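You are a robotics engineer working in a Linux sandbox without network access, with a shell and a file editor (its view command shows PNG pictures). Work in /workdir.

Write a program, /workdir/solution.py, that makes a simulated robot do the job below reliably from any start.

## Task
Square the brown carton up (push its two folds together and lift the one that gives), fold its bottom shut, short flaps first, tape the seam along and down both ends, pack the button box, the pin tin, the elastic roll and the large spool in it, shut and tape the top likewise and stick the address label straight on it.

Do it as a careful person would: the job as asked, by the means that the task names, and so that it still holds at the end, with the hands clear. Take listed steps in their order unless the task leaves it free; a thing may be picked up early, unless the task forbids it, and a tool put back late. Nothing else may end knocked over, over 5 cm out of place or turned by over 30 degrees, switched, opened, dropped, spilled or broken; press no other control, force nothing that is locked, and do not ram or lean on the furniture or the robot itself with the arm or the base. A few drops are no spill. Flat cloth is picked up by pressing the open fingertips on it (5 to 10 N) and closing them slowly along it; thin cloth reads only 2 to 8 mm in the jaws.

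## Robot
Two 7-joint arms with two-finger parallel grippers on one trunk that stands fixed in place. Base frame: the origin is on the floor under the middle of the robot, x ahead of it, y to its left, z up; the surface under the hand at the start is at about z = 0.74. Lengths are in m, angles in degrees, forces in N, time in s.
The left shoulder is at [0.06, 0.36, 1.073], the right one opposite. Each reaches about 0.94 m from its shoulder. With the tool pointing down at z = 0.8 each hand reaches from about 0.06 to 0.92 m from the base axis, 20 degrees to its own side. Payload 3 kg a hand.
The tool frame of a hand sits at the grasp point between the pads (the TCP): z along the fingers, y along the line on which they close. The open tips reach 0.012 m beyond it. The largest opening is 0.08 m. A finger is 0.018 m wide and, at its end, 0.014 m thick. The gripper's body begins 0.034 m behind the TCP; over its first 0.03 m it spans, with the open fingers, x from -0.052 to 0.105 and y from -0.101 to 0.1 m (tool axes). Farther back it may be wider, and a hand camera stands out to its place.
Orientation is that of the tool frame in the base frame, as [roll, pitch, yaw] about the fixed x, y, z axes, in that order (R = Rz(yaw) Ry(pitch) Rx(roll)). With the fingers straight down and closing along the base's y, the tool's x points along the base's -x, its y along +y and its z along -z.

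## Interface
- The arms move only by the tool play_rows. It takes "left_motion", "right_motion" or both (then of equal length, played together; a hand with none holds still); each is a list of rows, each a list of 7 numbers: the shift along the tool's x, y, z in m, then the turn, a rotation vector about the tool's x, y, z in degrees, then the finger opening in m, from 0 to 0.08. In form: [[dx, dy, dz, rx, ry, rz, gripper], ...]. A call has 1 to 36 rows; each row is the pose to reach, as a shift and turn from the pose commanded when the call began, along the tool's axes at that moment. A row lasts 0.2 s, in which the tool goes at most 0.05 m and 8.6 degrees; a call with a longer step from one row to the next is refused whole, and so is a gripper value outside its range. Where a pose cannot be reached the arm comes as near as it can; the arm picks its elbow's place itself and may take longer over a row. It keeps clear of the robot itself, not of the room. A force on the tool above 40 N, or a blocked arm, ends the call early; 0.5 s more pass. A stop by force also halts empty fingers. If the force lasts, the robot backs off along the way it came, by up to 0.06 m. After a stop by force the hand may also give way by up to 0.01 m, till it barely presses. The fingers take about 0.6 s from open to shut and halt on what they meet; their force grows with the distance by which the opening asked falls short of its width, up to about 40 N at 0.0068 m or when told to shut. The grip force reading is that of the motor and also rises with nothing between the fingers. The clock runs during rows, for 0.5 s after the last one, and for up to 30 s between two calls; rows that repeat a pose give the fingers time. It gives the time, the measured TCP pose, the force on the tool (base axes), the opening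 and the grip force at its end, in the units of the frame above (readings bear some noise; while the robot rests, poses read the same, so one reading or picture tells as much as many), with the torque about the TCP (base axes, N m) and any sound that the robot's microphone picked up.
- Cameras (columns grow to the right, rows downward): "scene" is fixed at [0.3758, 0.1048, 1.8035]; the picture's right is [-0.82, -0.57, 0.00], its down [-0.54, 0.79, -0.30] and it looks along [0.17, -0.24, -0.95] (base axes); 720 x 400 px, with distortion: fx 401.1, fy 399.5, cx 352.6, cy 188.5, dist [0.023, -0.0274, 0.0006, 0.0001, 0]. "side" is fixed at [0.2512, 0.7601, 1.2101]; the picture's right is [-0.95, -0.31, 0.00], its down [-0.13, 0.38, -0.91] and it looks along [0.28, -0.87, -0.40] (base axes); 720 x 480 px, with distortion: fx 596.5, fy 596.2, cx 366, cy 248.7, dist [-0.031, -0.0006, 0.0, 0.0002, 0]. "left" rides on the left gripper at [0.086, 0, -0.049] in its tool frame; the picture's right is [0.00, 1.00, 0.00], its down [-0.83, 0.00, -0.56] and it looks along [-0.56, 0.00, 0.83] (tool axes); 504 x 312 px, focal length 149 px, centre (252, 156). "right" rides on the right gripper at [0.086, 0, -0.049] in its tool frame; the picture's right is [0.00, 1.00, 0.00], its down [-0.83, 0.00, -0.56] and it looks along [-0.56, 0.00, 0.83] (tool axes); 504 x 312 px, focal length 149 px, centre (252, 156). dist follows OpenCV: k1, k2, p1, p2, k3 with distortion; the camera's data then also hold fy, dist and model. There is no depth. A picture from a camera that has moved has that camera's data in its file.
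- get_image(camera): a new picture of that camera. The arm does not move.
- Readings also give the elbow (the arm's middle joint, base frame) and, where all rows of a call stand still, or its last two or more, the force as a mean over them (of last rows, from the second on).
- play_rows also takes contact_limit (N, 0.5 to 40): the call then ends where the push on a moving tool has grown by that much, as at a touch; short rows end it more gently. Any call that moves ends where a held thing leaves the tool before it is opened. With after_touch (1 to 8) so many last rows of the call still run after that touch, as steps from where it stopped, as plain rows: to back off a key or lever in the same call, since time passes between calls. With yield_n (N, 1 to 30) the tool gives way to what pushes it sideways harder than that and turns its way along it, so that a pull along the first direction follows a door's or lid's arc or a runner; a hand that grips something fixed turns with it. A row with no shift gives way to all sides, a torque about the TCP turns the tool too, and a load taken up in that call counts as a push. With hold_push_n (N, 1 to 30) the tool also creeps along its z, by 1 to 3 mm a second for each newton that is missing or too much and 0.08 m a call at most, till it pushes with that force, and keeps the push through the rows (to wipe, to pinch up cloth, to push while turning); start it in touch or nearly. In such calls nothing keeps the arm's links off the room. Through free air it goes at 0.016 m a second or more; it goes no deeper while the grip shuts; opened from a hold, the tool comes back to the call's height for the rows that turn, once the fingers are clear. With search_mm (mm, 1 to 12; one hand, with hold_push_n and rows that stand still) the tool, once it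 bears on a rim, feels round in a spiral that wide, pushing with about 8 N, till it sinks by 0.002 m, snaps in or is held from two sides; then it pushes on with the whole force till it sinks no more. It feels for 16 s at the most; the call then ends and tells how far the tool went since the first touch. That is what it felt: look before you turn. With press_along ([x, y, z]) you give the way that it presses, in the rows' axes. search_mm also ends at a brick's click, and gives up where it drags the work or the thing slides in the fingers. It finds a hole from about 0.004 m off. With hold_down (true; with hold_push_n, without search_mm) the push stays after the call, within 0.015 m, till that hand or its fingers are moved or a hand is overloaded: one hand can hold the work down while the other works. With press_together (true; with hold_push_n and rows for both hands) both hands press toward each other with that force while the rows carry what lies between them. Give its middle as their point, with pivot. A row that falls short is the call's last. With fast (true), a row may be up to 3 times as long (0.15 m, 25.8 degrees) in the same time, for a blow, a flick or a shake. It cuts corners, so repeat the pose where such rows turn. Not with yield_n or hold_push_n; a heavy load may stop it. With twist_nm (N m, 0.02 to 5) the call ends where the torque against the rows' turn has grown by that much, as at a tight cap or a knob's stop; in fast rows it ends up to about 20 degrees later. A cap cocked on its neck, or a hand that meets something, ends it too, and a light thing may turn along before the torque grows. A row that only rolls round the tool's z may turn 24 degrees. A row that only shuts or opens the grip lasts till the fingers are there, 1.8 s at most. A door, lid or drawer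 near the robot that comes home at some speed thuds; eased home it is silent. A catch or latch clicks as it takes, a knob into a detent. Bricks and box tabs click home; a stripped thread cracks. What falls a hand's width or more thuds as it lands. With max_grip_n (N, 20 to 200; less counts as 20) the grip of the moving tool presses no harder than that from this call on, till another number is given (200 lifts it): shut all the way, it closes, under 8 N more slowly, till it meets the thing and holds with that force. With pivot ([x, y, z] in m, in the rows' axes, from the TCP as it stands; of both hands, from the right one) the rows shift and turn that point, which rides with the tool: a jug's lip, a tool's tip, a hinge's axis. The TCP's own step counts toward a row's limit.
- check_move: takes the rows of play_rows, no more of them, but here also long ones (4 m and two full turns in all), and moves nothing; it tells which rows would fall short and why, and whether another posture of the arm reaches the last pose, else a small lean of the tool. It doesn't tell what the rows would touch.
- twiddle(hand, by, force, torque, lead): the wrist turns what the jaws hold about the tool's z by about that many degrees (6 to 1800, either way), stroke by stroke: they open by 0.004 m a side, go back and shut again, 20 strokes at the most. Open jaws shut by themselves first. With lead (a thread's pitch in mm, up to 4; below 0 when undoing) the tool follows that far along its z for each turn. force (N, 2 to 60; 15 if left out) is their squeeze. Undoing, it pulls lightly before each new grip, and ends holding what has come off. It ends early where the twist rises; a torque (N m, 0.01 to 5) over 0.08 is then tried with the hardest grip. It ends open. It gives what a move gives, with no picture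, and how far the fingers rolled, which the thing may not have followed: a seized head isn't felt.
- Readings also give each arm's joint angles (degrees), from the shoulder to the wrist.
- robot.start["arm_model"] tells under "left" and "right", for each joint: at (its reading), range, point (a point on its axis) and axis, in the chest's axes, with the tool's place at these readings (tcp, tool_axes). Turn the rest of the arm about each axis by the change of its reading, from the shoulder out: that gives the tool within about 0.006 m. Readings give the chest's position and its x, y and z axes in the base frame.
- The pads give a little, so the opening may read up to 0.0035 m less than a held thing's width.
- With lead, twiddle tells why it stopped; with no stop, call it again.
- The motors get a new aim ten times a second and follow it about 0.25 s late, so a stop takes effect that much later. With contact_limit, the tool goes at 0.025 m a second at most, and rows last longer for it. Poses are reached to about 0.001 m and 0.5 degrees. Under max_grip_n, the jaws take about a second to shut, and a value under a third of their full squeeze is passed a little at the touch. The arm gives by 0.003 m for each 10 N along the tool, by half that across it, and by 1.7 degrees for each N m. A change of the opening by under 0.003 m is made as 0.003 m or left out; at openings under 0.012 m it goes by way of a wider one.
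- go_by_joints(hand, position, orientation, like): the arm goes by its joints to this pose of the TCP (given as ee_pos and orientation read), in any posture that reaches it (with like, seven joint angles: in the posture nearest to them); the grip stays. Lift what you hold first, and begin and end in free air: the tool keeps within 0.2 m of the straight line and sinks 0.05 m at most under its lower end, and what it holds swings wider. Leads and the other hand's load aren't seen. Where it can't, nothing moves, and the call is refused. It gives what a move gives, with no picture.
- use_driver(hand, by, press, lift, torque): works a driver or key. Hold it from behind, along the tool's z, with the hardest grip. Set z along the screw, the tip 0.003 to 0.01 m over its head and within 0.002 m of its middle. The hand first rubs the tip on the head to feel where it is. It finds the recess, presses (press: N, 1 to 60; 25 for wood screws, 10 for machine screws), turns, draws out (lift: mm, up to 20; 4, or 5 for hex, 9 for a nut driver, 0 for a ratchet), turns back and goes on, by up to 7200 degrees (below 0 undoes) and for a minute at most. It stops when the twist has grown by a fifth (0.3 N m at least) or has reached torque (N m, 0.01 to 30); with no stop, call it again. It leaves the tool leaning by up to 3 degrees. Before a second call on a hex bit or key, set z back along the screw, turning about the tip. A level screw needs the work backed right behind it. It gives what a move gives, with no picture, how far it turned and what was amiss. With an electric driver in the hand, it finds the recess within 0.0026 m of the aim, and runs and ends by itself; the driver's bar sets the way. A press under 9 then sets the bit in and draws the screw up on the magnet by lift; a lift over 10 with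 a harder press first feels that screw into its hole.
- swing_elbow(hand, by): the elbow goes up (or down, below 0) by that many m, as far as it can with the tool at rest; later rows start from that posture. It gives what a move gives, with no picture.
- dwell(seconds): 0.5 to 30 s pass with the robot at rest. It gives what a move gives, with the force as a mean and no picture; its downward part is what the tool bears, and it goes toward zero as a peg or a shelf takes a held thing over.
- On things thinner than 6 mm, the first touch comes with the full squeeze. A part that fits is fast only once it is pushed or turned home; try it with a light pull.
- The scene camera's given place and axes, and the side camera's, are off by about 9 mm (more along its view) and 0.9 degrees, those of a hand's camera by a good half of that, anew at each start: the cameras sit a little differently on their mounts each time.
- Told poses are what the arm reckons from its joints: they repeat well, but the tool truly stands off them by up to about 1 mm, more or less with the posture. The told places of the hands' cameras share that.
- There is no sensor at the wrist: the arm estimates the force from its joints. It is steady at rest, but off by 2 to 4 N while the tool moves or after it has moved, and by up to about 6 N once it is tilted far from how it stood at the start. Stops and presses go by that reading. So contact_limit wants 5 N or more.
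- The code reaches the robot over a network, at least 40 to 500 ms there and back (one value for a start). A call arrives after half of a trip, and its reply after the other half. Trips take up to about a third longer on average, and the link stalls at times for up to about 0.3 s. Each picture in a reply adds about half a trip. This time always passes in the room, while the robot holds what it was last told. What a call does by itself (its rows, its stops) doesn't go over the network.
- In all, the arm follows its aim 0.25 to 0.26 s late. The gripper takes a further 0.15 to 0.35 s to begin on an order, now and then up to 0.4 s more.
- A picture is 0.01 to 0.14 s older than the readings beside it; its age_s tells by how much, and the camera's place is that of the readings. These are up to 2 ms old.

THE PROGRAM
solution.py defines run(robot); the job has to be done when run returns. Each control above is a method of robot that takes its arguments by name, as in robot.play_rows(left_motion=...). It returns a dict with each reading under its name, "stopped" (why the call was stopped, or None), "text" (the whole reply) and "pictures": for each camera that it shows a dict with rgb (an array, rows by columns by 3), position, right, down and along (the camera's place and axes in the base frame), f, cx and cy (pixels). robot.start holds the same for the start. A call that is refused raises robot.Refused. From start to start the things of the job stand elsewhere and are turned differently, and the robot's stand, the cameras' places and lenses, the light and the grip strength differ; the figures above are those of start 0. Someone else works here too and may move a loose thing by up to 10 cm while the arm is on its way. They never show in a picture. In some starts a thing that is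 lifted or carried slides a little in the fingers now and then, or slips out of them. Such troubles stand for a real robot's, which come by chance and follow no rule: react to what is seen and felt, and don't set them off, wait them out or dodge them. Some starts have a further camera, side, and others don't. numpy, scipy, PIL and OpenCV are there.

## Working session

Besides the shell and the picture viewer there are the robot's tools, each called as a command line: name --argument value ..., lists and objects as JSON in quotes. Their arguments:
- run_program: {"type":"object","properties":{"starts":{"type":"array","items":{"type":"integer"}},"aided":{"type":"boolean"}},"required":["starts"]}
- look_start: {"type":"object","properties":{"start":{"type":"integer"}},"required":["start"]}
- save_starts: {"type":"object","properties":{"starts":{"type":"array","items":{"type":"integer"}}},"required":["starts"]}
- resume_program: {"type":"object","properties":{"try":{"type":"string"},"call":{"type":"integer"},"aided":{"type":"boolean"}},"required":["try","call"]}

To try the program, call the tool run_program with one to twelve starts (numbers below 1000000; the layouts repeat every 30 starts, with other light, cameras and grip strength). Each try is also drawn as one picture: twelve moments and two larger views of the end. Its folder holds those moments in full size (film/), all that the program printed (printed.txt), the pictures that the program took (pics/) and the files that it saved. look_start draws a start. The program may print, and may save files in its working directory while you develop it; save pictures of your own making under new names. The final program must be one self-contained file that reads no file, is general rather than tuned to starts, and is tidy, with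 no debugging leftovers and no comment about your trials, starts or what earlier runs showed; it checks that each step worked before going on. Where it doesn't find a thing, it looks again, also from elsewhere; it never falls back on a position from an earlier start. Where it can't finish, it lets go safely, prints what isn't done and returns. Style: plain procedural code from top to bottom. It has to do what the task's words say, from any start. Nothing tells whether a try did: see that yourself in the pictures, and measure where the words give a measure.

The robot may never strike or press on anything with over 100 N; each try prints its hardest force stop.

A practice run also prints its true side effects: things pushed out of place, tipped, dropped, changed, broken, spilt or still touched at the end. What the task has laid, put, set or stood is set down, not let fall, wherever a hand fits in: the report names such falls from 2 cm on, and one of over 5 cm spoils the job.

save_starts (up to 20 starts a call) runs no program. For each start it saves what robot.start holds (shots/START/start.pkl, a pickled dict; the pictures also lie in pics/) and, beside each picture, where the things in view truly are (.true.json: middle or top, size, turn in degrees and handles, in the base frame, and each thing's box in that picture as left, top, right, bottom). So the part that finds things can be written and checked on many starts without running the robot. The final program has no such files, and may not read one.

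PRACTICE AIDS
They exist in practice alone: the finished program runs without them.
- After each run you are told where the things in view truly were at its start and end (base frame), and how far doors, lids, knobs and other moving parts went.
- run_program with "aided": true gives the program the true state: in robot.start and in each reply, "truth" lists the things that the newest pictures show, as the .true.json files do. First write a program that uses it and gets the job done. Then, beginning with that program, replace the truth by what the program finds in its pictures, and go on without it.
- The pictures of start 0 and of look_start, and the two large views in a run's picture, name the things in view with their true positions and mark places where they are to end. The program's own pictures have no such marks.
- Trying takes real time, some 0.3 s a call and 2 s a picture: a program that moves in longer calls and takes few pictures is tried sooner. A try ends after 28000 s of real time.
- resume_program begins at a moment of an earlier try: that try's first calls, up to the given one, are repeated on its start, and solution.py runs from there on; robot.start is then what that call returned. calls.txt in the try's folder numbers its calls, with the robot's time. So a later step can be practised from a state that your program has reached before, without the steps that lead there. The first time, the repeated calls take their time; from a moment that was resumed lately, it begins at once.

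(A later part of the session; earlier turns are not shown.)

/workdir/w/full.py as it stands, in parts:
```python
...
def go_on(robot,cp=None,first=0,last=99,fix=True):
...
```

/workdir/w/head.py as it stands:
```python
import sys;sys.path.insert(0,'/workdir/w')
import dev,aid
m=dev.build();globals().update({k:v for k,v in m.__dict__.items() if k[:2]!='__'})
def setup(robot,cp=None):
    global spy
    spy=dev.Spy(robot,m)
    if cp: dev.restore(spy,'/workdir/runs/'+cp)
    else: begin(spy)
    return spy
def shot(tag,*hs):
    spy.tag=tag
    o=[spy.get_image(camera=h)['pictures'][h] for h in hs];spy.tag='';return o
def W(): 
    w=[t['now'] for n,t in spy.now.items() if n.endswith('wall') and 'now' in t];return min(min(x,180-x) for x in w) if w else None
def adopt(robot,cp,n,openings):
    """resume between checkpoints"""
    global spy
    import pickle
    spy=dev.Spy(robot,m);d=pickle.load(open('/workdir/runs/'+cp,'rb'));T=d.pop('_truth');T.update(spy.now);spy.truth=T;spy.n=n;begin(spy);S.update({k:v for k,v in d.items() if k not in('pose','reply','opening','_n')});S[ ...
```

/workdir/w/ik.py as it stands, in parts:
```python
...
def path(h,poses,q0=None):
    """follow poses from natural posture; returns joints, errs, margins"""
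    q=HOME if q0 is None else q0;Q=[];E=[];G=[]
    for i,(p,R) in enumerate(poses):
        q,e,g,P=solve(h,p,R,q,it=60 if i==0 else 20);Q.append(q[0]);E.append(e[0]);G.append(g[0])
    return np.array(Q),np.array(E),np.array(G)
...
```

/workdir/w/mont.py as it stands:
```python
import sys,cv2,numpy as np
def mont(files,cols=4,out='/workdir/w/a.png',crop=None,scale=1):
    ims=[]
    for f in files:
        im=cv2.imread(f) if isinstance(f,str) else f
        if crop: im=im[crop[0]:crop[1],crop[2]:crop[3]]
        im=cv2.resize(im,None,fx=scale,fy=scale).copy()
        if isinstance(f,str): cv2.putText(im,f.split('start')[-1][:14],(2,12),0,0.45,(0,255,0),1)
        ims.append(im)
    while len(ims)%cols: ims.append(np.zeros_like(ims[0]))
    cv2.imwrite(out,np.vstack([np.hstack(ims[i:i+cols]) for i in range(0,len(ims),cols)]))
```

View /workdir/runs/116_start165/film.png

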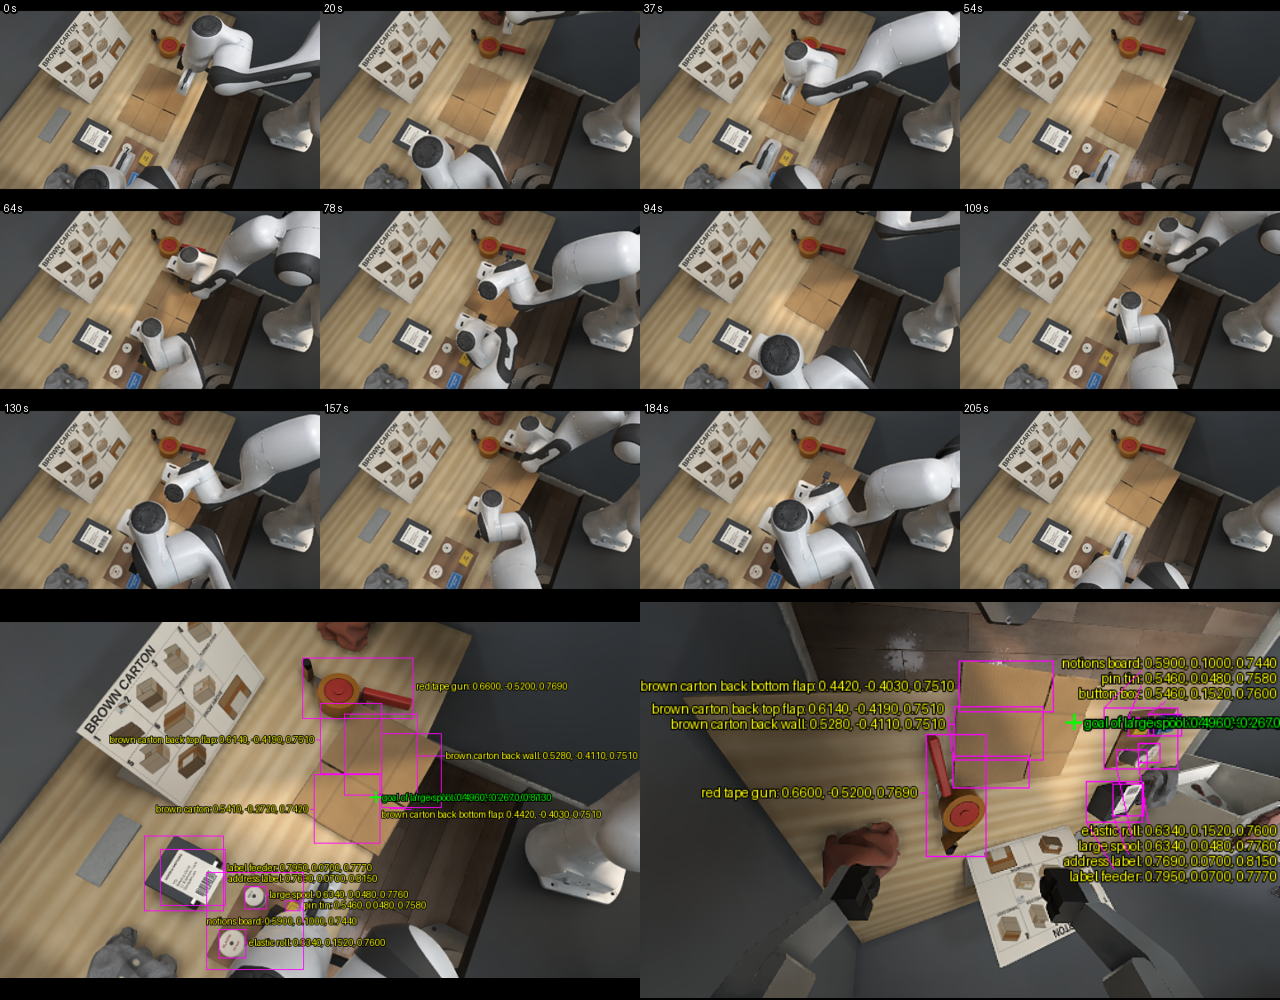

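```bash
cd /workdir; cat w/full.py | head -120; cat w/sub.py | head -60; sed -n '/^def move/,/^def reach/p;/^def plan_places/,/^def rest_pose/p' solution.py; python - <<'E'
import sys
sys.path.insert(0,'w')
from mont import mont
d='runs/116_start165/pics/'
mont([d+f+'.png' for f in ('038_left','039_right','062_left','063_right','084_left','085_right')],cols=2,out='w/a.png',scale=1.6)
E
```

```text
"""dev wrapper: runs the steps with logging, checkpoints and vision errors against the truth"""
from head import *
import head,traceback,time,os
TN={'tape gun':'red tape gun','label':'address label','board':'notions board'}
def thing_truth(T,n):
    if n=='fallen spool': n='large spool'
    if n=='flat carton':
        t=T.get('brown carton')
        return t and vec(*(np.array(t['centre'])+0.07*heading(t['yaw']))[:2],t['yaw']+90)
    t=T.get(TN.get(n,n))
    return t and vec(*t['centre'][:2],t['yaw']+90*(n=='label'))
def carton_truth(T,near):
    t=T.get('brown carton')
    if not t: return None
    c=np.array(t['centre'])
    if c[2]<0.75:
        w=[x['now'] for n,x in T.items() if n.endswith('wall') and 'now' in x];a=min(min(x,180-x) for x in w) if w else 0
        return vec(*(c+0.072*np.cos(np.radians(a))*heading(t['yaw']))[:2],near[2]+wrap(t['yaw']+90-near[2],180))
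    d=heading(t['yaw']+90);return vec(*(c+d*0.072*np.sign((at(near,0)-at(c,0))@d))[:2],near[2]+wrap(t['yaw']-near[2],180))
def err(p,t):
    if t is None: return '?'
    d=p-t;return '%.1f,%.1f,%.1f°'%(d[0]*1e3,d[1]*1e3,wrap(d[2],180))
def hook(fix):
    f0=m.fit;a0=m.flap_angles
    def fit(views,thing,pose,span,turn):
        p,s=f0(views,thing,pose,span,turn);n=[k for k,v in m.THINGS.items() if v[0].shape==thing[0].shape and np.allclose(v[0][:,:2],thing[0][:,:2])]
        caller=sys._getframe(1).f_code.co_name
        T=head.spy.truth;t=thing_truth(T,n[0]) if n else carton_truth(T,p)
        dev.log(f'   FIT {n[0] if n else "carton"} {caller} {np.round(p,3)} s={s:.2f} err={err(p,t)}',dev.tline(head.spy))
        if fix and t is not None and not n and caller!='find':
            d=p-t;d[2]=wrap(d[2],180)
            if s<m.GOOD-0.1 or np.hypot(*d[:2])>0.009 or abs(d[2])>5: print('FIXED',head.spy.n,round(s,2),err(p,t));return p-d,1
        return p,s
    def flap_angles(*a):
        r=a0(*a);dev.log('   FLAPS',r);return r
    def logged(name):
        f=getattr(m,name)
        def g(*a):
            r=f(*a);dev.log('   VAL',name,{k:round(float(r[k]),3) for k in('blue','yellow','grey')} if isinstance(r,dict) else (int(r[0]),int(np.argmax(r[1])),round(float(r[1].max()),2)) if name=='gun_seat' else r);return r
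        setattr(m,name,g)
    for n in('gun_seat','colours_in_carton','sits_alike','tape_seam','seam_is_taped'): logged(n)
    m.fit=fit;m.flap_angles=flap_angles
def go_on(robot,cp=None,first=0,last=99,fix=True):
    spy=setup(robot,cp);hook(fix)
    for i,(name,step) in enumerate(m.STEPS):
        if not first<=i<=last: continue
        try: step()
        except (m.Trouble,robot.Refused) as e:
            print('TROUBLE in',name,'call',spy.n,':',str(e)[:200],[f'{f.name}:{f.lineno}' for f in traceback.extract_tb(e.__traceback__)][1:4]);shot('trouble',*HANDS);break
        if i==0: dev.log('   SURVEY edge %.3f '%S['edge'],' | '.join(n+' '+err(S[n],thing_truth(spy.truth,n)) for n in (*m.AREAS,*m.ITEMS)),{k:S[k] for k in('flat spot','spot','tape spot')})
        pickle_cp(spy,i+1)
    print('cps',cps,'t=%.0f'%S['reply']['time'])
cps={}
def pickle_cp(spy,i):
    import pickle
    pickle.dump({k:v for k,v in S.items() if k!='robot'}|{'_truth':spy.truth,'_n':spy.n},open(f'cp_{i}.pkl','wb'));cps[i]=spy.n;dev.log('=== checkpoint',i,spy.n)
def sub(f,pairs):
    s=open('/workdir/src/'+f).read()
    for a,b in pairs:
        if isinstance(a,tuple):
            i=s.index(a[0]);j=s.index(a[1],i) if a[1] else len(s);s=s[:i]+b+s[j:]
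        else:
            assert s.count(a)==1,(f,a,s.count(a));s=s.replace(a,b)
    open('/workdir/src/'+f,'w').write(s)
def move(left=None, right=None, step=0.045, turn=8.0, hold=0, may_stop=False, knocked=False, **options):
    """Takes the hands through their waypoints together. Tells whether it was stopped, where it may be."""
    paths = {hand: path if isinstance(path, list) else [path]
             for hand, path in zip(HANDS, (left, right)) if path is not None}
    rows = {hand: r + r[-1:] * hold for hand, r in plan_rows(paths, step, turn).items()}
    total, first = len(next(iter(rows.values()))), 0
    while first < total:
        end = first + 1
        while end < min(total, first + 36) and all(angle_between(turn_of(h), rows[h][end][1]) < 170 for h in rows):
            end += 1
        motions = {}
        for hand in rows:
            p0, R0 = S["pose"][hand]
            motions[hand + "_motion"] = [
                np.r_[R0.T @ (p - p0), np.degrees(Rotation.from_matrix(R0.T @ R).as_rotvec()), grip].tolist()
                for p, R, grip in rows[hand][first:end]]
        take_reply(S["robot"].play_rows(**motions, **options))
        stopped = S["reply"]["stopped"]
        if stopped or "is now the measured one" in S["reply"]["text"]:
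            S["pose"] = {hand: measured(hand) for hand in HANDS}
        slip = re.search(r"row (\d+) \((left|right) hand\): the held thing left", S["reply"]["text"])
        if slip and slip[2] not in S["picked"] and not S["lifted"]:
            # A flap has slid off the fingers, as it may.
            return move(**{hand: rows[hand][first + int(slip[1]) - 1:] for hand in rows}, may_stop=may_stop, **options)
        knock = re.search(r"row (\d+) \((left|right) hand\): the force on the tool passed", stopped or "")
        if knock and not may_stop and not knocked:
            ahead = {hand: rows[hand][min(first + int(knock[1]), end) - 1:] for hand in rows}
            if np.linalg.norm(ahead[knock[2]][0][0] - place_of(knock[2])) < 0.012:
                # The hand has not had to back off, so it was a brief knock: it goes on once, slowly.
                return move(**ahead, step=0.003, turn=3, hold=hold, knocked=True, **options)
        short = dict(re.findall(r"(left|right) hand out of reach.*?row (\d+)", S["reply"]["text"]))
        end = min([end] + [first + int(row) for row in short.values()])
        for hand in rows:
            p, R, S["opening"][hand] = rows[hand][end - 1]
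            if hand in short and not stopped and np.linalg.norm(measured(hand)[0] - p) > 0.012:
                stopped = "a pose is out of reach"
            S["pose"][hand] = measured(hand) if stopped or hand in short else (p, R)
            if hand in short:
                rows[hand][end:] = catch_up(hand, rows[hand][end:])
        if stopped and not may_stop:
            raise (Lost if "left the tool" in stopped else Trouble)(stopped)
        if stopped:
            return True
        first = end
    return False


def go(hand, p=None, R=None, opening=None, **options):
    return move(**{hand: (p, R) if opening is None else (p, R, opening)}, **options)


def shift(hand, by, **options):
    return go(hand, place_of(hand) + by, **options)


def both(poses, **options):
    """Moves through a list of {hand: waypoint}."""
    return move(**{hand: [pose[hand] for pose in poses] for hand in HANDS}, **options)


def touch(hand, by, limit=6, step=0.003):
    """Moves until something is felt."""
    if not shift(hand, by, step=step, contact_limit=limit, may_stop=True):
        raise Trouble(f"the {hand} hand felt nothing where it should have")


def reach(hand, p, R, posture=HOME):
def plan_places():
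    """Chooses where the carton lies, is turned over, packed and taped, between the gun and the things on the left."""
    edge, right = S["edge"], placed(HUB, S["tape gun"])[1] + 0.055
    things = np.r_[placed(rim(0.1, 0.085, 0, 9), S["board"]), placed(rim(0.075, 0.059, 0, 9) + 0.013 * X, S["label"])]

    def left(x):
        return things[things[:, 0] < x + 0.16, 1].min(initial=0.2)

    def place(x, room_right, room_left, wish=-0.2):
        low, high = right + room_right, left(x) - room_left
        return vec(x, np.clip(wish, low, high) if low <= high else (low + high) / 2, 0)

    S["flat spot"] = place(edge + 0.105, 0.2, 0.215)
    if abs(S["large spool"][0] - S["flat spot"][0]) < 0.055:
        S["flat spot"][1] = min(S["flat spot"][1], S["large spool"][1] - 0.328)
    S["left limit"], S["right limit"] = left(edge + 0.105), right
    S["spot"] = place(max(edge + 0.115, 0.46), 0.215, 0.205)
    S["pack spot"] = place(max(edge + 0.09, 0.46), 0.15, 0.19, -0.16)
    S["tape spot"] = place(0.58 + 0.45 * (edge - 0.395), 0.13, 0.15)


def rest_pose(hand):
```

View /workdir/w/a.png

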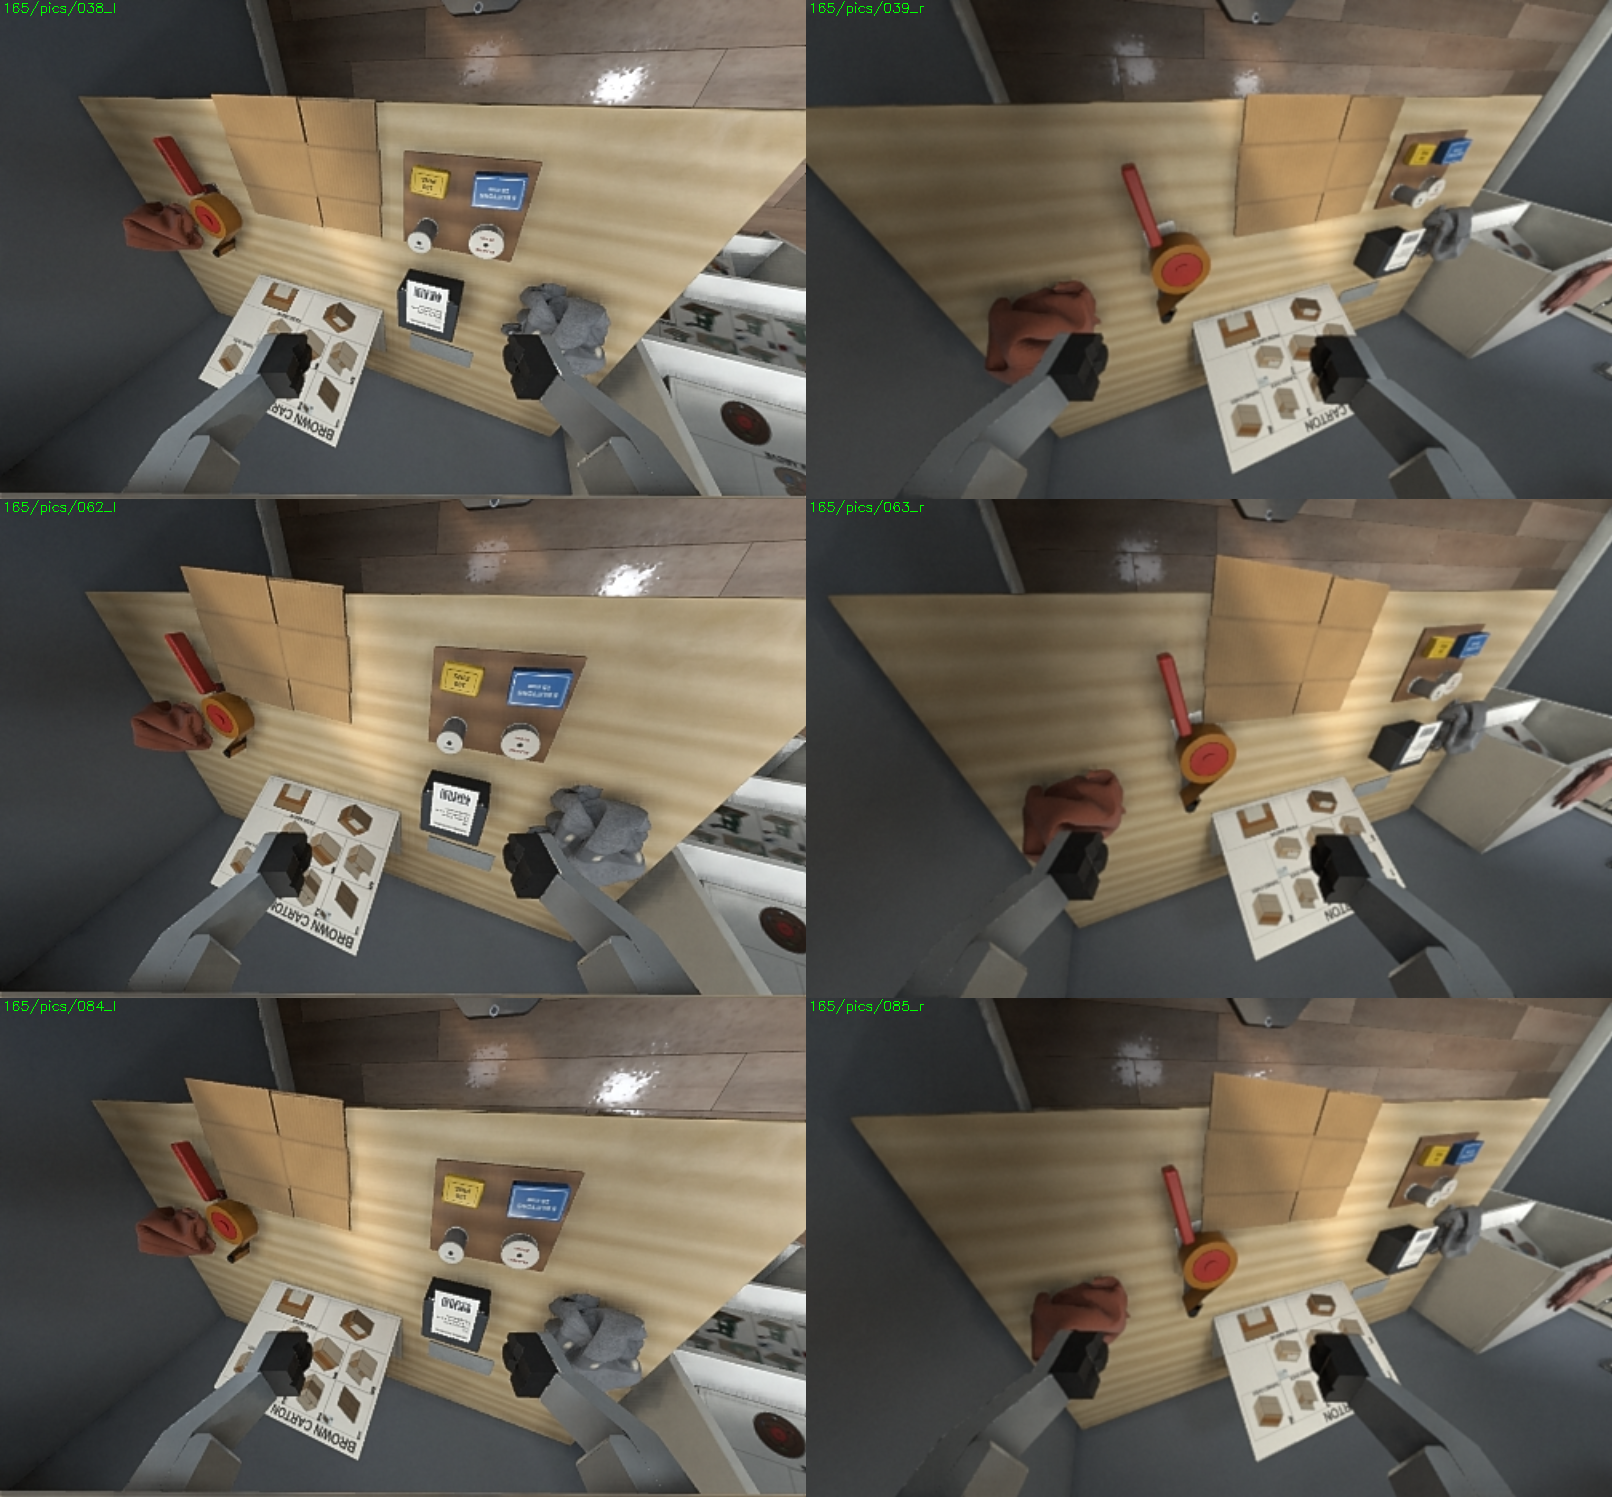

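```bash
cd /workdir; cp solution.py old/solution_116.py; cat w/head.py | head -60; cat w/dev.py | head -70; sed -n '/^def spot_carton/,/^def see_held/p;/^def tube/,/^def look_from/p' solution.py; cat > solution.py <<'E'
import sys;sys.path.insert(0,'/workdir/w');import full
def run(robot): full.go_on(robot,fix=False,last=1)
E
```

```text
import sys;sys.path.insert(0,'/workdir/w')
import dev,aid
m=dev.build();globals().update({k:v for k,v in m.__dict__.items() if k[:2]!='__'})
def setup(robot,cp=None):
    global spy
    spy=dev.Spy(robot,m)
    if cp: dev.restore(spy,'/workdir/runs/'+cp)
    else: begin(spy)
    return spy
def shot(tag,*hs):
    spy.tag=tag
    o=[spy.get_image(camera=h)['pictures'][h] for h in hs];spy.tag='';return o
def W(): 
    w=[t['now'] for n,t in spy.now.items() if n.endswith('wall') and 'now' in t];return min(min(x,180-x) for x in w) if w else None
def adopt(robot,cp,n,openings):
    """resume between checkpoints"""
    global spy
    import pickle
    spy=dev.Spy(robot,m);d=pickle.load(open('/workdir/runs/'+cp,'rb'));T=d.pop('_truth');T.update(spy.now);spy.truth=T;spy.n=n;begin(spy);S.update({k:v for k,v in d.items() if k not in('pose','reply','opening','_n')});S['opening']=dict(zip(HANDS,openings));return spy
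"""dev harness: builds the program from src/, logs, saves pictures and state"""
import glob,os,pickle,sys,types,time,numpy as np,cv2
np.set_printoptions(precision=4,suppress=True,linewidth=220)
def source(): return '\n\n'.join(open(f).read().rstrip('\n')+'\n' for f in sorted(glob.glob('/workdir/src/*.py')))
def build(src=None):
    m=types.ModuleType('m');exec(compile(src or source(),'main','exec'),m.__dict__);return m
def log(*a):
    with open('log.txt','a') as f: print(*a,file=f)
class Spy:
    def __init__(s,robot,m,verbose=True):
        s.last={};s.r=robot;s.m=m;s.start=robot.start;s.Refused=robot.Refused;s.n=0;s.truth={};s.tag='';s.verbose=verbose;s.k=0;s.note(robot.start)
    def note(s,r):
        s.now={t['name']:t for t in r.get('truth',[])};s.truth.update(s.now)
    def __getattr__(s,name):
        f=getattr(s.r,name)
        def g(**kw):
            try: r=f(**kw)
            except s.Refused as e: log('   REFUSED',name,kw.get('hand'),str(e)[:300]);raise
            s.n+=1;s.note(r)
            fr=sys._getframe(1);names=[]
            while fr and len(names)<6:
                if fr.f_code.co_filename in('main',) or fr.f_code.co_filename.endswith('solution.py'): names.append((fr.f_code.co_name,fr.f_lineno))
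                fr=fr.f_back
            names=[n for n in names if n[0] not in('move','go','shift','both','touch','wait','look','by_joints','g','<listcomp>')]
            where='%s:%d'%names[0] if names else ''
            if name=='get_image':
                c=kw['camera'];p=dict(r['pictures'][c]);s.k+=1;fn='p%03d_%s_%s'%(s.n,c[0],s.tag or names[0][0])
                cv2.imwrite(fn+'.png',p.pop('rgb')[:,:,::-1]);pickle.dump(dict(pic=p,truth=dict(s.truth),now=list(s.now),hand=c,fix=s.m.S.get('fix'),opening=s.m.S['opening'].get(c),width=s.m.S['reply'].get(c+'_width'),tool=s.m.measured(c) if c in('left','right') else None,mount=s.m.S.get('mount'),state={k:v for k,v in s.m.S.items() if k not in('robot','reply','pose','opening','heard')},keys=list(r)),open(fn+'.pkl','wb'))
            elif 'time' in r and s.verbose:
                hs=[h for h in('left','right') if h+'_motion' in kw or kw.get('hand')==h]
                o=f"#{s.n} t={r['time']:.0f} {where} "
                for h in hs: o+=f"{h[0].upper()}{np.round(r[h+'_ee_pos'],3)} F{np.round(r[h+'_force']).astype(int)} w{r[h+'_width']*1000:.1f}{'/%d'%r[h+'_finger_force'] if r[h+'_finger_force']>3 else ''} j{np.round(r[h+'_joint angles']).astype(int)} e{r[h+'_elbow'][2]:.2f} "
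                ex=[l for l in r['text'].split('\n') if not l.startswith(('stops so far','time','left_','right_','chest','left joints','right joints'))]
                o=' '.join(o.split())
                log(o,('!! '+' | '.join(ex)[:300]) if ex else '',tline(s))
            return r
        return g
def show(spy,tag=''): print(tag,tline(spy))
def tline(spy):
    o=[]
    for n,t in spy.now.items():
        if n=='brown carton': o.insert(0,f"C{t['centre']} {t['yaw']:.0f}/{t['tilt']}")
        elif n in('button box','pin tin','elastic roll','large spool','red tape gun','address label'):
            key=(tuple(t['centre']),t['yaw'],t['tilt']);old=spy.last.get(n)
            if old and (np.abs(np.array(old[0])-key[0]).max()>0.0015 or abs(old[2]-key[2])>3): o.append(f"~{n.split()[-1]}{t['centre']}/{t['yaw']:.0f}/{t['tilt']}")
            spy.last[n]=key
        elif 'now' in t and abs(t['now'])>1.5: o.append({'wall':'W','bottom':'B','top':'T'}[n.split()[3]]+n.split()[2][0]+f"={t['now']:.0f}")
    return ' '.join(o[:1]+sorted(o[1:])).replace(', ',',')
def checkpoint(spy,name):
    S=spy.m.S;t=S['reply']['time']
    pickle.dump({k:v for k,v in S.items() if k not in('robot',)}|{'_truth':spy.truth,'_n':spy.n},open(f'cp_{name}.pkl','wb'))
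    print(f'=== checkpoint {name} at call {spy.n} t={t:.1f}')
def restore(spy,path):
    d=pickle.load(open(path,'rb'));T=d.pop('_truth');T.update(spy.now);spy.truth=T;spy.n=d.pop('_n');spy.m.S.update(d);spy.m.S['robot']=spy
    if 'left_ee_pos' in spy.start:
        e=max(np.linalg.norm(np.array(spy.start[h+'_ee_pos'])-d['reply'][h+'_ee_pos']) for h in('left','right'))
        if e>0.003: raise SystemExit(f'checkpoint mismatch {e}')
def loadpic(f):
    f=f[:-4] if f[-4]=='.' else f
    d=pickle.load(open(f+'.pkl','rb'));p=d['pic'];p['rgb']=np.ascontiguousarray(cv2.imread(f+'.png')[:,:,::-1]);return d
def tube(angle):
    """The opened carton lying on a long wall, its open ends ahead and behind, its short walls raised by angle."""
    length, breadth = WALL / 2 + FLAP, HALF_LONG + CARD / 2
    up = rot(X, -angle) @ -Y * (2 * HALF_SHORT + CARD)
    low = rectangle(length, breadth, 0) - up * Y / 2
    high = low + up
    faces = [high, low[[0, 3, 3, 0]] + np.outer((0, 0, 1, 1), up), low[[1, 2, 2, 1]] + np.outer((0, 0, 1, 1), up)]
    parts = [edges(*low, closed=True), edges(*high, closed=True)] + [edges(a, b) for a, b in zip(low, high)]
    parts += [patch(np.vstack([on_face(face) for face in faces]), "card", 100),
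              patch(rim(length + 0.01, breadth + 0.01, 0, 7) - up * Y / 2, "card", -60)]
    return np.vstack(parts), faces


THINGS = {"flat carton": (slab(WALL / 2 + FLAP, 0.17, 0.008, "card", 0.008), []),
          "tape gun": tape_gun(),
          "gun, plate on the left": gun_on_edge(1, 6, 0.046),
          "gun, plate on the right": gun_on_edge(-1, 22, 0.049),
          "gun, upside down": gun_upside_down(),
          "label": label_on_feeder(),
          "board": board(),
          "button box": block(0.035, 0.024, BOARD, BOARD + 0.024, "blue"),
          "box on its edge": block(0.035, 0.012, BOARD, BOARD + 0.048, "blue"),
          "box on its end": block(0.024, 0.012, BOARD, BOARD + 0.07, "blue"),
          "pin tin": block(0.03, 0.022, BOARD, BOARD + 0.02, "yellow"),
          "tin on its edge": block(0.03, 0.01, BOARD, BOARD + 0.044, "yellow"),
          "tin on its end": block(0.022, 0.01, BOARD, BOARD + 0.06, "yellow"),
          "elastic roll": reel(0.027, BOARD + 0.024),
          "roll on its rim": lying_reel(0.027, 0.024),
          "large spool": reel(0.02, BOARD + 0.056),
          "fallen spool": lying_reel(0.02, 0.056)}


def find(views, thing, pose, spans, doubt=0.05):
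    """Searches widely by colour alone, then fits the edges. Returns the pose and its score."""
    model, faces = thing
    size = abs(model[:, :2]).max()
    step = 0.004 + size / 20
    pose, _ = search(views, (model[model[:, 6] >= 0], faces), pose, spans, step, np.degrees(step / size), doubt)
    return fit(views, thing, pose, 3 * step, min(spans[2], np.degrees(2 * step / size)))


# ---------------------------------------------------------------- finding

ITEMS = ("button box", "pin tin", "elastic roll", "large spool")
ROUND = ITEMS[2:]

# The ways in which each thing that is carried may come to lie.
FORMS = (("button box", "box on its edge", "box on its end"), ("pin tin", "tin on its edge", "tin on its end"),
         ("elastic roll", "roll on its rim"), ("large spool", "fallen spool"),
         ("tape gun", "gun, plate on the left", "gun, plate on the right", "gun, upside down"))
GOOD = 0.35                      # a thing counts as found from this score on

# Where each thing is searched for at first: a pose, and the spans in x, y and yaw around it.
AREAS = {"flat carton": (vec(0.6, -0.2, 15), (0.22, 0.25, 90)), "tape gun": (vec(0.6, -0.5, 0), (0.22, 0.2, 60)),
         "label": (vec(0.7, 0.07, 0), (0.22, 0.22, 60)), "board": (vec(0.55, 0.12, 0), (0.2, 0.24, 90))}


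def look_from(left, right):
def spot_carton(views, thing, span=0.024):
    """The carton's pose and score: near where it should be, else anywhere around."""
    near = fit(views, thing, S["carton"], span, 8)
    if near[1] > GOOD + 0.12:
        return near
    far = find(views, thing, S["carton"], (0.14, 0.14, 45))
    return far if far[1] > near[1] + 0.05 else near


def see_carton(thing):
    """Updates the carton's pose from both cameras, the hands standing back. Returns the views."""
    rest(*HANDS)
    views = [look(hand) for hand in HANDS]
    pose, score = spot_carton(views, thing)
    if score < GOOD:
        views = look_from(*[(place_of(hand) + vec(-0.08, -0.08 * SIDE[hand], 0.05), None) for hand in HANDS])
        pose, score = spot_carton(views, thing)
    if score < GOOD:
        raise Trouble("the carton does not look as it should")
    S["carton"] = pose
    return views


def see_held_carton(height):
```

run_program --starts '[165]' --aided true

```text
start 165: the program ran to its end; ended at 100 s after 49 calls; force stops 0; side effects: none; picture: runs/117_start165/film.png
truly, at the start (base frame, m): brown carton middle [0.63, -0.15, 0.742], turned -90.0 degrees; button box middle [0.546, 0.152, 0.76], turned -87.0 degrees; brown carton inside top [0.585, -0.15, 0.813], turned -90.0 degrees; pin tin middle [0.546, 0.048, 0.758], turned -95.0 degrees; elastic roll middle [0.634, 0.152, 0.76], turned -90.0 degrees; large spool middle [0.634, 0.048, 0.776], turned -90.0 degrees; address label middle [0.769, 0.07, 0.815], turned -90.0 degrees; brown carton back bottom flap middle [0.544, -0.29, 0.751], turned to 0.0 degrees (shut 90.0, open 0.0); brown carton right bottom flap middle [0.548, -0.32, 0.744], turned to -0.0 degrees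 (shut 90.0, open 0.0); notions board middle [0.59, 0.1, 0.744], turned -90.0 degrees; brown carton back wall middle [0.63, -0.29, 0.751], turned to 178.0 degrees (shut 90.0, open 0.0); brown carton right wall middle [0.63, -0.32, 0.744], turned to 2.0 degrees (shut 90.0, open 0.0); brown carton front bottom flap middle [0.544, -0.15, 0.742], turned to 0.0 degrees (shut 90.0, open 0.0); brown carton left bottom flap middle [0.548, -0.12, 0.748], turned to 0.0 degrees (shut 90.0, open 0.0); brown carton left wall middle [0.63, -0.12, 0.748], turned to 2.0 degrees (shut 90.0, open 0.0); brown carton back top flap middle [0.716, -0.29, 0.751], turned to 0.0 degrees (shut 90.0, open 0.0)
truly, at the end (base frame, m): brown carton middle [0.55, -0.257, 0.742], turned -91.0 degrees; button box middle [0.546, 0.152, 0.76], turned -87.0 degrees; brown carton inside top [0.506, -0.256, 0.813], turned -91.0 degrees; pin tin middle [0.546, 0.048, 0.758], turned -95.0 degrees; elastic roll middle [0.634, 0.152, 0.76], turned -90.0 degrees; large spool middle [0.634, 0.048, 0.776], turned -90.0 degrees; address label middle [0.769, 0.07, 0.815], turned -90.0 degrees; notions board middle [0.59, 0.1, 0.744], turned -90.0 degrees; brown carton left bottom flap middle [0.47, -0.163, 0.813], turned to 0.0 degrees (shut 90.0, open 0.0); brown carton left wall middle [0.552, -0.165, 0.813], turned to 82.2 degrees (shut 90.0, open 0.0); brown carton right wall middle [0.548, -0.368, 0.813], turned to 82.2 degrees (shut 90.0, open 0.0); brown carton right bottom flap middle [0.466, -0.367, 0.813], turned to -0.0 degrees (shut 90.0, open 0.0); red tape gun middle [0.66, -0.52, 0.769], turned 10.0 degrees; brown carton right top flap middle [0.631, -0.37, 0.813], turned to -0.0 degrees (shut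 90.0, open 0.0); brown carton left top flap middle [0.635, -0.166, 0.813], turned to 0.0 degrees (shut 90.0, open 0.0); brown carton back wall middle [0.55, -0.276, 0.884], turned to 97.8 degrees (shut 90.0, open 0.0)
truly, parts that move: brown carton back bottom flap turns from 90 (shut) to 0 (open) degrees: 0 at the start, 0 to 0 on the way, 0 at the end; brown carton right bottom flap turns from 90 (shut) to 0 (open) degrees: -0 at the start, -0 to -0 on the way, -0 at the end; brown carton back wall turns from 90 (shut) to 0 (open) degrees: 178 at the start, 45 to 178 on the way, 97.8 at the end; brown carton right wall turns from 90 (shut) to 0 (open) degrees: 2 at the start, 2 to 135 on the way, 82.2 at the end; brown carton front bottom flap turns from 90 (shut) to 0 (open) degrees: 0 at the start, 0 to 0.1 on the way, 0.1 at the end; brown carton left bottom flap turns from 90 (shut) to 0 (open) degrees: 0 at the start, 0 to 0 on the way, 0 at the end; brown carton left wall turns from 90 (shut) to 0 (open) degrees: 2 at the start, 2 to 135 on the way, 82.2 at the end; brown carton back top flap turns from 90 (shut) to 0 (open) degrees: 0 at the start, 0 to 0 on the way, 0 at the end
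cps {1: 15, 2: 49} t=99
```

```bash
cd /workdir; cut -c1-330 runs/117_start165/log.txt | sed -n '/SURVEY/,$p'; ls runs/117_start165 | head -60 | tr '\n' ' '
```

```text
   SURVEY edge 0.440  flat carton -0.4,-1.6,0.1° | tape gun 0.8,1.7,3.4° | label 0.5,-1.2,0.1° | board 0.4,-1.6,0.0° | button box 0.6,-1.5,-0.0° | pin tin 0.3,-1.5,0.4° | elastic roll 0.4,-1.5,0.1° | large spool 0.4,-1.3,0.0° {'flat spot': array([ 0.545 , -0.2167,  0.    ]), 'spot': array([ 0.555 , -0.2067,  0.    ]), 'tape spot
=== checkpoint 1 15
#16 t=30 rest:839 L[0.56 0.118 1.079] F[-1 -1 0] w80.0 j[ 17 1 9 116 0 63 26] e1.39  C[0.63,-0.15,0.742] -90/0 Wb=178 Wl=2 Wr=2
#17 t=32 reach:239 L[0.56 0.118 1.08 ] F[ 1 -1 2] w80.0 j[ 15 -2 6 123 24 55 8] e1.39  C[0.63,-0.15,0.742] -90/0 Wb=178 Wl=2 Wr=2
#18 t=35 reach:239 R[ 0.63 -0.222 0.9 ] F[0 0 1] w80.0 j[ 13 20 0 119 0 41 13] e1.34  C[0.63,-0.15,0.742] -90/0 Wb=178 Wl=2 Wr=2
#19 t=36 close_in:984 R[ 0.629 -0.222 0.9 ] F[ 0 -1 2] w80.0 j[ 14 20 0 120 0 41 14] e1.34  C[0.63,-0.15,0.742] -90/0 Wb=178 Wl=2 Wr=2
   FIT flat carton still_there [ 0.628 -0.221 -0.057] s=0.49 err=-1.9,-0.7,-0.1° C[0.63,-0.15,0.742] -90/0 Wb=178 Wl=2 Wr=2
#21 t=38 close_in:984 R[ 0.628 -0.221 0.775] F[-1 0 2] w80.0 j[ 14 35 0 118 0 27 14] e1.29  C[0.63,-0.15,0.742] -90/0 Wb=178 Wl=2 Wr=2
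   FIT flat carton still_there [ 0.628 -0.22   0.045] s=0.46 err=-1.6,-0.2,0.0° C[0.63,-0.15,0.742] -90/0 Wb=178 Wl=2 Wr=2
#23 t=39 drag_flat:1009 R[ 0.628 -0.221 0.775] F[-1 0 2] w80.0 j[ 14 35 0 118 0 27 14] e1.29  C[0.63,-0.15,0.742] -90/0 Wb=178 Wl=2 Wr=2
#24 t=40 drag_flat:1010 R[ 0.628 -0.221 0.765] F[-1 0 1] w80.0 j[ 14 36 0 118 0 26 14] e1.28 !! stopped in row 6 (right hand): the force on the tool changed by as much as was asked; the commanded pose now lies on the row's line, as far along as the tool got C[0.63,-0.15,0.742] -90/0 Wb=178 Wl=2 Wr=2
#25 t=42 drag_flat:1012 R[ 0.629 -0.22 0.764] F[-2 -3 10] w80.0 j[ 14 36 0 117 -1 26 15] e1.28  C[0.631,-0.15,0.742] -90/0 Wb=178 Wl=2 Wr=2
#26 t=45 drag_flat:1013 R[ 0.548 -0.216 0.765] F[2 1 8] w80.0 j[ 16 28 0 134 -1 18 17] e1.31  C[0.554,-0.146,0.742] -91/0 Wb=178 Wl=2 Wr=2
#27 t=46 drag_flat:1015 R[ 0.545 -0.217 0.791] F[-1 0 2] w80.0 j[ 16 24 1 135 0 21 16] e1.33  C[0.553,-0.146,0.742] -91/0 Wb=178 Wl=2 Wr=2
#28 t=50 rest:839 L[0.505 0.123 1.08 ] F[-1 -1 1] w80.0 j[ 16 -11 7 132 25 54 8] e1.40 R[ 0.505 -0.557 1.08 ] F[-1 0 1] w80.0 j[ -2 -11 -21 129 -4 62 -21] e1.40  C[0.553,-0.146,0.742] -91/0 Wb=178 Wl=2 Wr=2
#29 t=51 reach:239 L[0.505 0.123 1.08 ] F[-1 -2 1] w80.0 j[ 22 -11 1 133 24 53 9] e1.40  C[0.553,-0.146,0.742] -91/0 Wb=178 Wl=2 Wr=2
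#30 t=52 reach:239 R[ 0.505 -0.556 1.08 ] F[-2 -2 2] w80.0 j[ -2 -6 -27 122 15 73 -35] e1.40  C[0.553,-0.146,0.742] -91/0 Wb=178 Wl=2 Wr=2
   FIT flat carton spot_carton [ 0.551 -0.217 -0.84 ] s=0.66 err=-1.1,-1.3,0.2° C[0.553,-0.146,0.742] -91/0 Wb=178 Wl=2 Wr=2
#33 t=57 square_up:1047 L[ 0.552 -0.025 0.784] F[-1 -1 2] w0.0/20 j[ 32 38 6 109 -7 33 -47] e1.27 R[ 0.552 -0.41 0.784] F[1 1 1] w0.0/31 j[ 10 25 -14 138 -7 18 -86] e1.33  C[0.553,-0.146,0.742] -91/0 Wb=178 Wl=2 Wr=2
#34 t=59 square_up:1049 L[ 0.552 -0.025 0.758] F[-1 -1 2] w0.0/20 j[ 32 42 6 108 -8 30 -47] e1.25 R[ 0.551 -0.41 0.759] F[ 0 -1 2] w0.0/32 j[ 9 29 -13 136 -7 15 -86] e1.31  C[0.553,-0.146,0.742] -91/0 Wb=178 Wl=2 Wr=2
#35 t=60 square_up:1050 L[ 0.552 -0.024 0.754] F[-2 -2 1] w0.0/20 j[ 32 42 6 108 -8 30 -47] e1.25 R[ 0.551 -0.41 0.755] F[0 0 2] w0.0/31 j[ 9 30 -13 136 -7 14 -86] e1.31  C[0.553,-0.146,0.742] -91/0 Wb=178 Wl=2 Wr=2
#36 t=62 square_up:1053 L[ 0.553 -0.033 0.753] F[-1 8 6] w0.0/20 j[ 33 43 6 106 -8 31 -46] e1.25 R[ 0.551 -0.388 0.754] F[ 1 -10 1] w0.0/31 j[ 12 30 -13 136 -7 15 -82] e1.31  C[0.553,-0.141,0.742] -91/0 Wb=178 Wl=2 Wr=2
#37 t=68 square_up:1056 L[ 0.552 -0.032 0.753] F[-2 6 3] w0.0/20 j[ 33 43 6 106 -8 31 -46] e1.25 R[ 0.552 -0.375 0.817] F[ 0 -8 1] w0.0/32 j[ 14 19 -14 139 -9 23 -81] e1.34  C[0.553,-0.141,0.744] -91/1 Wb=155 Wl=25 Wr=25
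#38 t=75 square_up:1060 L[ 0.552 -0.139 0.761] F[ 0 4 -2] w0.0/20 j[ 16 54 30 102 2 12 -61] e1.20 R[ 0.552 -0.394 0.889] F[-1 -8 22] w0.0/31 j[ 39 16 -32 133 -48 51 -45] e1.36  C[0.552,-0.252,0.748] -91/4 Wb=102 Wl=78 Wr=78
#39 t=78 square_up:1063 L[ 0.552 -0.122 0.764] F[-3 4 0] w0.0/20 j[ 12 54 32 105 2 10 -63] e1.20 R[ 0.553 -0.35 0.894] F[ 0 -3 26] w0.0/31 j[ 42 17 -29 131 -44 55 -43] e1.35  C[0.552,-0.252,0.742] -91/0 Wb=87 Wl=93 Wr=93
#40 t=78 square_up:1066 L[ 0.552 -0.102 0.776] F[0 0 1] w0.0/20 j[ 10 50 33 109 2 10 -63] e1.22  C[0.552,-0.251,0.742] -91/0 Wb=86 Wl=94 Wr=94
#41 t=80 square_up:1066 L[ 0.552 -0.072 0.876] F[-1 -1 2] w0.0/21 j[ 3 35 37 116 7 19 -64] e1.29  C[0.552,-0.251,0.742] -91/0 Wb=86 Wl=94 Wr=94
#42 t=82 square_up:1066 L[0.55 0.014 1.054] F[-1 -1 2] w0.0/20 j[ 7 11 30 108 -6 62 -50] e1.37  C[0.552,-0.251,0.742] -91/0 Wb=86 Wl=94 Wr=94
#43 t=88 square_up:1067 R[ 0.552 -0.269 0.851] F[1 1 4] w0.0/32 j[ 46 26 -25 125 -37 57 -40] e1.33  C[0.55,-0.258,0.742] -91/0 Wb=45 Wl=135 Wr=135
#44 t=91 square_up:1068 R[ 0.551 -0.403 0.934] F[0 0 1] w0.0/32 j[ 40 10 -33 134 -49 57 -48] e1.37  C[0.55,-0.257,0.742] -91/0 Wb=98 Wr=82
#45 t=94 rest:839 L[0.511 0.074 1.08 ] F[ 2 -2 2] w79.8 j[ 4 -3 28 121 2 62 -59] e1.39 R[ 0.511 -0.607 1.08 ] F[0 3 1] w79.8 j[ 30 -15 -45 135 -64 62 -69] e1.39  C[0.55,-0.257,0.742] -91/0 Wb=98 Wl=82 Wr=82
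#46 t=96 reach:239 L[0.511 0.073 1.08 ] F[-2 -1 2] w79.8 j[ 19 -7 9 128 24 51 14] e1.40  C[0.55,-0.257,0.742] -91/0 Wb=98 Wl=82 Wr=82
#47 t=99 reach:239 R[ 0.51 -0.607 1.08 ] F[-1 -1 1] w79.8 j[-23 0 -12 116 17 76 -40] e1.39  C[0.55,-0.257,0.742] -91/0 Wb=98 Wl=82 Wr=82
   FIT carton spot_carton [ 0.549 -0.27  -0.223] s=0.58 err=-0.8,-3.1,0.8° C[0.55,-0.257,0.742] -91/0 Wb=98 Wl=82 Wr=82
=== checkpoint 2 49
calls.txt cp_1.pkl cp_2.pkl film film.png log.txt p002_l_look_from.pkl p002_l_look_from.png p003_r_look_from.pkl p003_r_look_from.png p005_l_look_from.pkl p005_l_look_from.png p006_r_look_from.pkl p006_r_look_from.png p008_l_look_from.pkl p008_l_look_from.png p009_r_look_from.pkl p009_r_look_from.png p011_l_look_from.pkl p011_l_look_from.png p012_r_look_from.pkl p012_r_look_from.png p014_l_look_from.pkl p014_l_look_from.png p015_r_look_from.pkl p015_r_look_from.png p020_l_still_there.pkl p020_l_still_there.png p022_l_still_there.pkl p022_l_still_there.png p031_l_see_carton.pkl p031_l_see_carton.png p032_r_see_carton.pkl p032_r_see_carton.png p048_l_see_tube.pkl p048_l_see_tube.png p049_r_see_tube.pkl p049_r_see_tube.png pics printed.txt solution.py 
```

```bash
cd /workdir; cat > solution.py <<'E'
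import sys;sys.path.insert(0,'/workdir/w');import dev
def run(robot):
    r=robot.start
    print(r['text'])
    print([(t['name'],t['centre'],t['yaw'],t.get('now')) for t in r.get('truth',[]) if t['name']=='brown carton' or t['name'].endswith('wall')])
    for c in ('left','right','side'): robot.get_image(camera=c)
E
```

```text
(no output)
```

resume_program --try "116_start165" --call 36 --aided true

```text
start 165: the program crashed; ended at 64 s after 0 calls; force stops 0; side effects: np carton is still touched; np carton back is still touched; np carton left is still touched; picture: runs/118_start165/film.png
truly, at the start (base frame, m): brown carton middle [0.63, -0.15, 0.742], turned -90.0 degrees; button box middle [0.546, 0.152, 0.76], turned -87.0 degrees; brown carton inside top [0.585, -0.15, 0.813], turned -90.0 degrees; pin tin middle [0.546, 0.048, 0.758], turned -95.0 degrees; elastic roll middle [0.634, 0.152, 0.76], turned -90.0 degrees; large spool middle [0.634, 0.048, 0.776], turned -90.0 degrees; address label middle [0.769, 0.07, 0.815], turned -90.0 degrees; brown carton back bottom flap middle [0.544, -0.29, 0.751], turned to 0.0 degrees (shut 90.0, open 0.0); brown carton right bottom flap middle [0.548, -0.32, 0.744], turned to -0.0 degrees (shut 90.0, open 0.0); notions board middle [0.59, 0.1, 0.744], turned -90.0 degrees; brown carton back wall middle [0.63, -0.29, 0.751], turned to 178.0 degrees (shut 90.0, open 0.0); brown carton right wall middle [0.63, -0.32, 0.744], turned to 2.0 degrees (shut 90.0, open 0.0); brown carton front bottom flap middle [0.544, -0.15, 0.742], turned to 0.0 degrees (shut 90.0, open 0.0); brown carton left bottom flap middle [0.548, -0.12, 0.748], turned to 0.0 degrees (shut 90.0, open 0.0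); brown carton left wall middle [0.63, -0.12, 0.748], turned to 2.0 degrees (shut 90.0, open 0.0); brown carton back top flap middle [0.716, -0.29, 0.751], turned to 0.0 degrees (shut 90.0, open 0.0)
truly, at the end (base frame, m): brown carton middle [0.556, -0.14, 0.742], turned -91.0 degrees; button box middle [0.546, 0.152, 0.76], turned -87.0 degrees; brown carton inside top [0.511, -0.14, 0.813], turned -91.0 degrees; pin tin middle [0.546, 0.048, 0.758], turned -95.0 degrees; elastic roll middle [0.634, 0.152, 0.76], turned -90.0 degrees; large spool middle [0.634, 0.048, 0.776], turned -90.0 degrees; address label middle [0.769, 0.07, 0.815], turned -90.0 degrees; brown carton right wall middle [0.554, -0.31, 0.744], turned to 2.0 degrees (shut 90.0, open 0.0); brown carton left wall middle [0.556, -0.11, 0.748], turned to 2.0 degrees (shut 90.0, open 0.0); brown carton back wall middle [0.554, -0.28, 0.751], turned to 178.0 degrees (shut 90.0, open 0.0); brown carton left bottom flap middle [0.474, -0.109, 0.748], turned to 0.0 degrees (shut 90.0, open 0.0); brown carton right top flap middle [0.636, -0.311, 0.744], turned to -0.0 degrees (shut 90.0, open 0.0); brown carton right bottom flap middle [0.471, -0.309, 0.744], turned to -0.0 degrees (shut 90.0, open 0.0); brown carton left top flap middle [0.639, -0.111, 0.748], turned to 0.0 degrees (shut 90.0, open 0.0); notions board middle [0.59, 0.1, 0.744], turned -90.0 degrees; brown carton front bottom flap middle [0.469, -0.139, 0.742], turned to 0.1 degrees (shut 90.0, open 0.0)
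truly, parts that move: brown carton back bottom flap turns from 90 (shut) to 0 (open) degrees: 0 at the start, 0 to 0 on the way, 0 at the end; brown carton right bottom flap turns from 90 (shut) to 0 (open) degrees: -0 at the start, -0 to -0 on the way, -0 at the end; brown carton back wall turns from 90 (shut) to 0 (open) degrees: 178 at the start, 178 to 178 on the way, 178 at the end; brown carton right wall turns from 90 (shut) to 0 (open) degrees: 2 at the start, 2 to 2 on the way, 2 at the end; brown carton front bottom flap turns from 90 (shut) to 0 (open) degrees: 0 at the start, 0 to 0.1 on the way, 0.1 at the end; brown carton left bottom flap turns from 90 (shut) to 0 (open) degrees: 0 at the start, 0 to 0 on the way, 0 at the end; brown carton left wall turns from 90 (shut) to 0 (open) degrees: 2 at the start, 2 to 2 on the way, 2 at the end; brown carton back top flap turns from 90 (shut) to 0 (open) degrees: 0 at the start, 0 to 0 on the way, 0 at the end
time: 64.0
left_ee_pos: [0.5549, -0.032, 0.7521]
left_orientation: [180.0, -0.4, 90.2]
left_force: [-1.7, 6.8, 3.6]
left_ft_torque: [0.05, -0.13, -0.07]
left_width: 0.0
left_finger_force: 20.8
left_joint angles: [31.9, 43.5, 6.5, 105.8, -9.2, 31.6, -45.4]
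left_elbow: [0.29, 0.206, 1.2461]
right_ee_pos: [0.5538, -0.3877, 0.7544]
right_orientation: [-180.0, -8.3, -90.3]
right_force: [-1.4, -8.7, 1.1]
right_ft_torque: [0.14, -0.21, 0.04]
right_width: 0.0
right_finger_force: 29.5
right_joint angles: [12.7, 29.8, -13.6, 135.6, -6.0, 15.5, -83.1]
right_elbow: [0.2851, -0.329, 1.3069]
left joints allow a turn about the tool's z of: [190.0, -200.0]
right joints allow a turn about the tool's z of: [250.0, -160.0]
chest position: [-0.0001, -0.0, 1.073]
chest axes: [[1.0, 0.0, 0.0], [0.0, 1.0, 0.0], [0.0, 0.0, 1.0]]
Traceback (most recent call last):
  File "solution.py", line 5, in run
    print([(t['name'],t['centre'],t['yaw'],t.get('now')) for t in r.get('truth',[]) if t['name']=='brown carton' or t['name'].endswith('wall')])
                                  ~^^^^^^^
KeyError: 'yaw'
```

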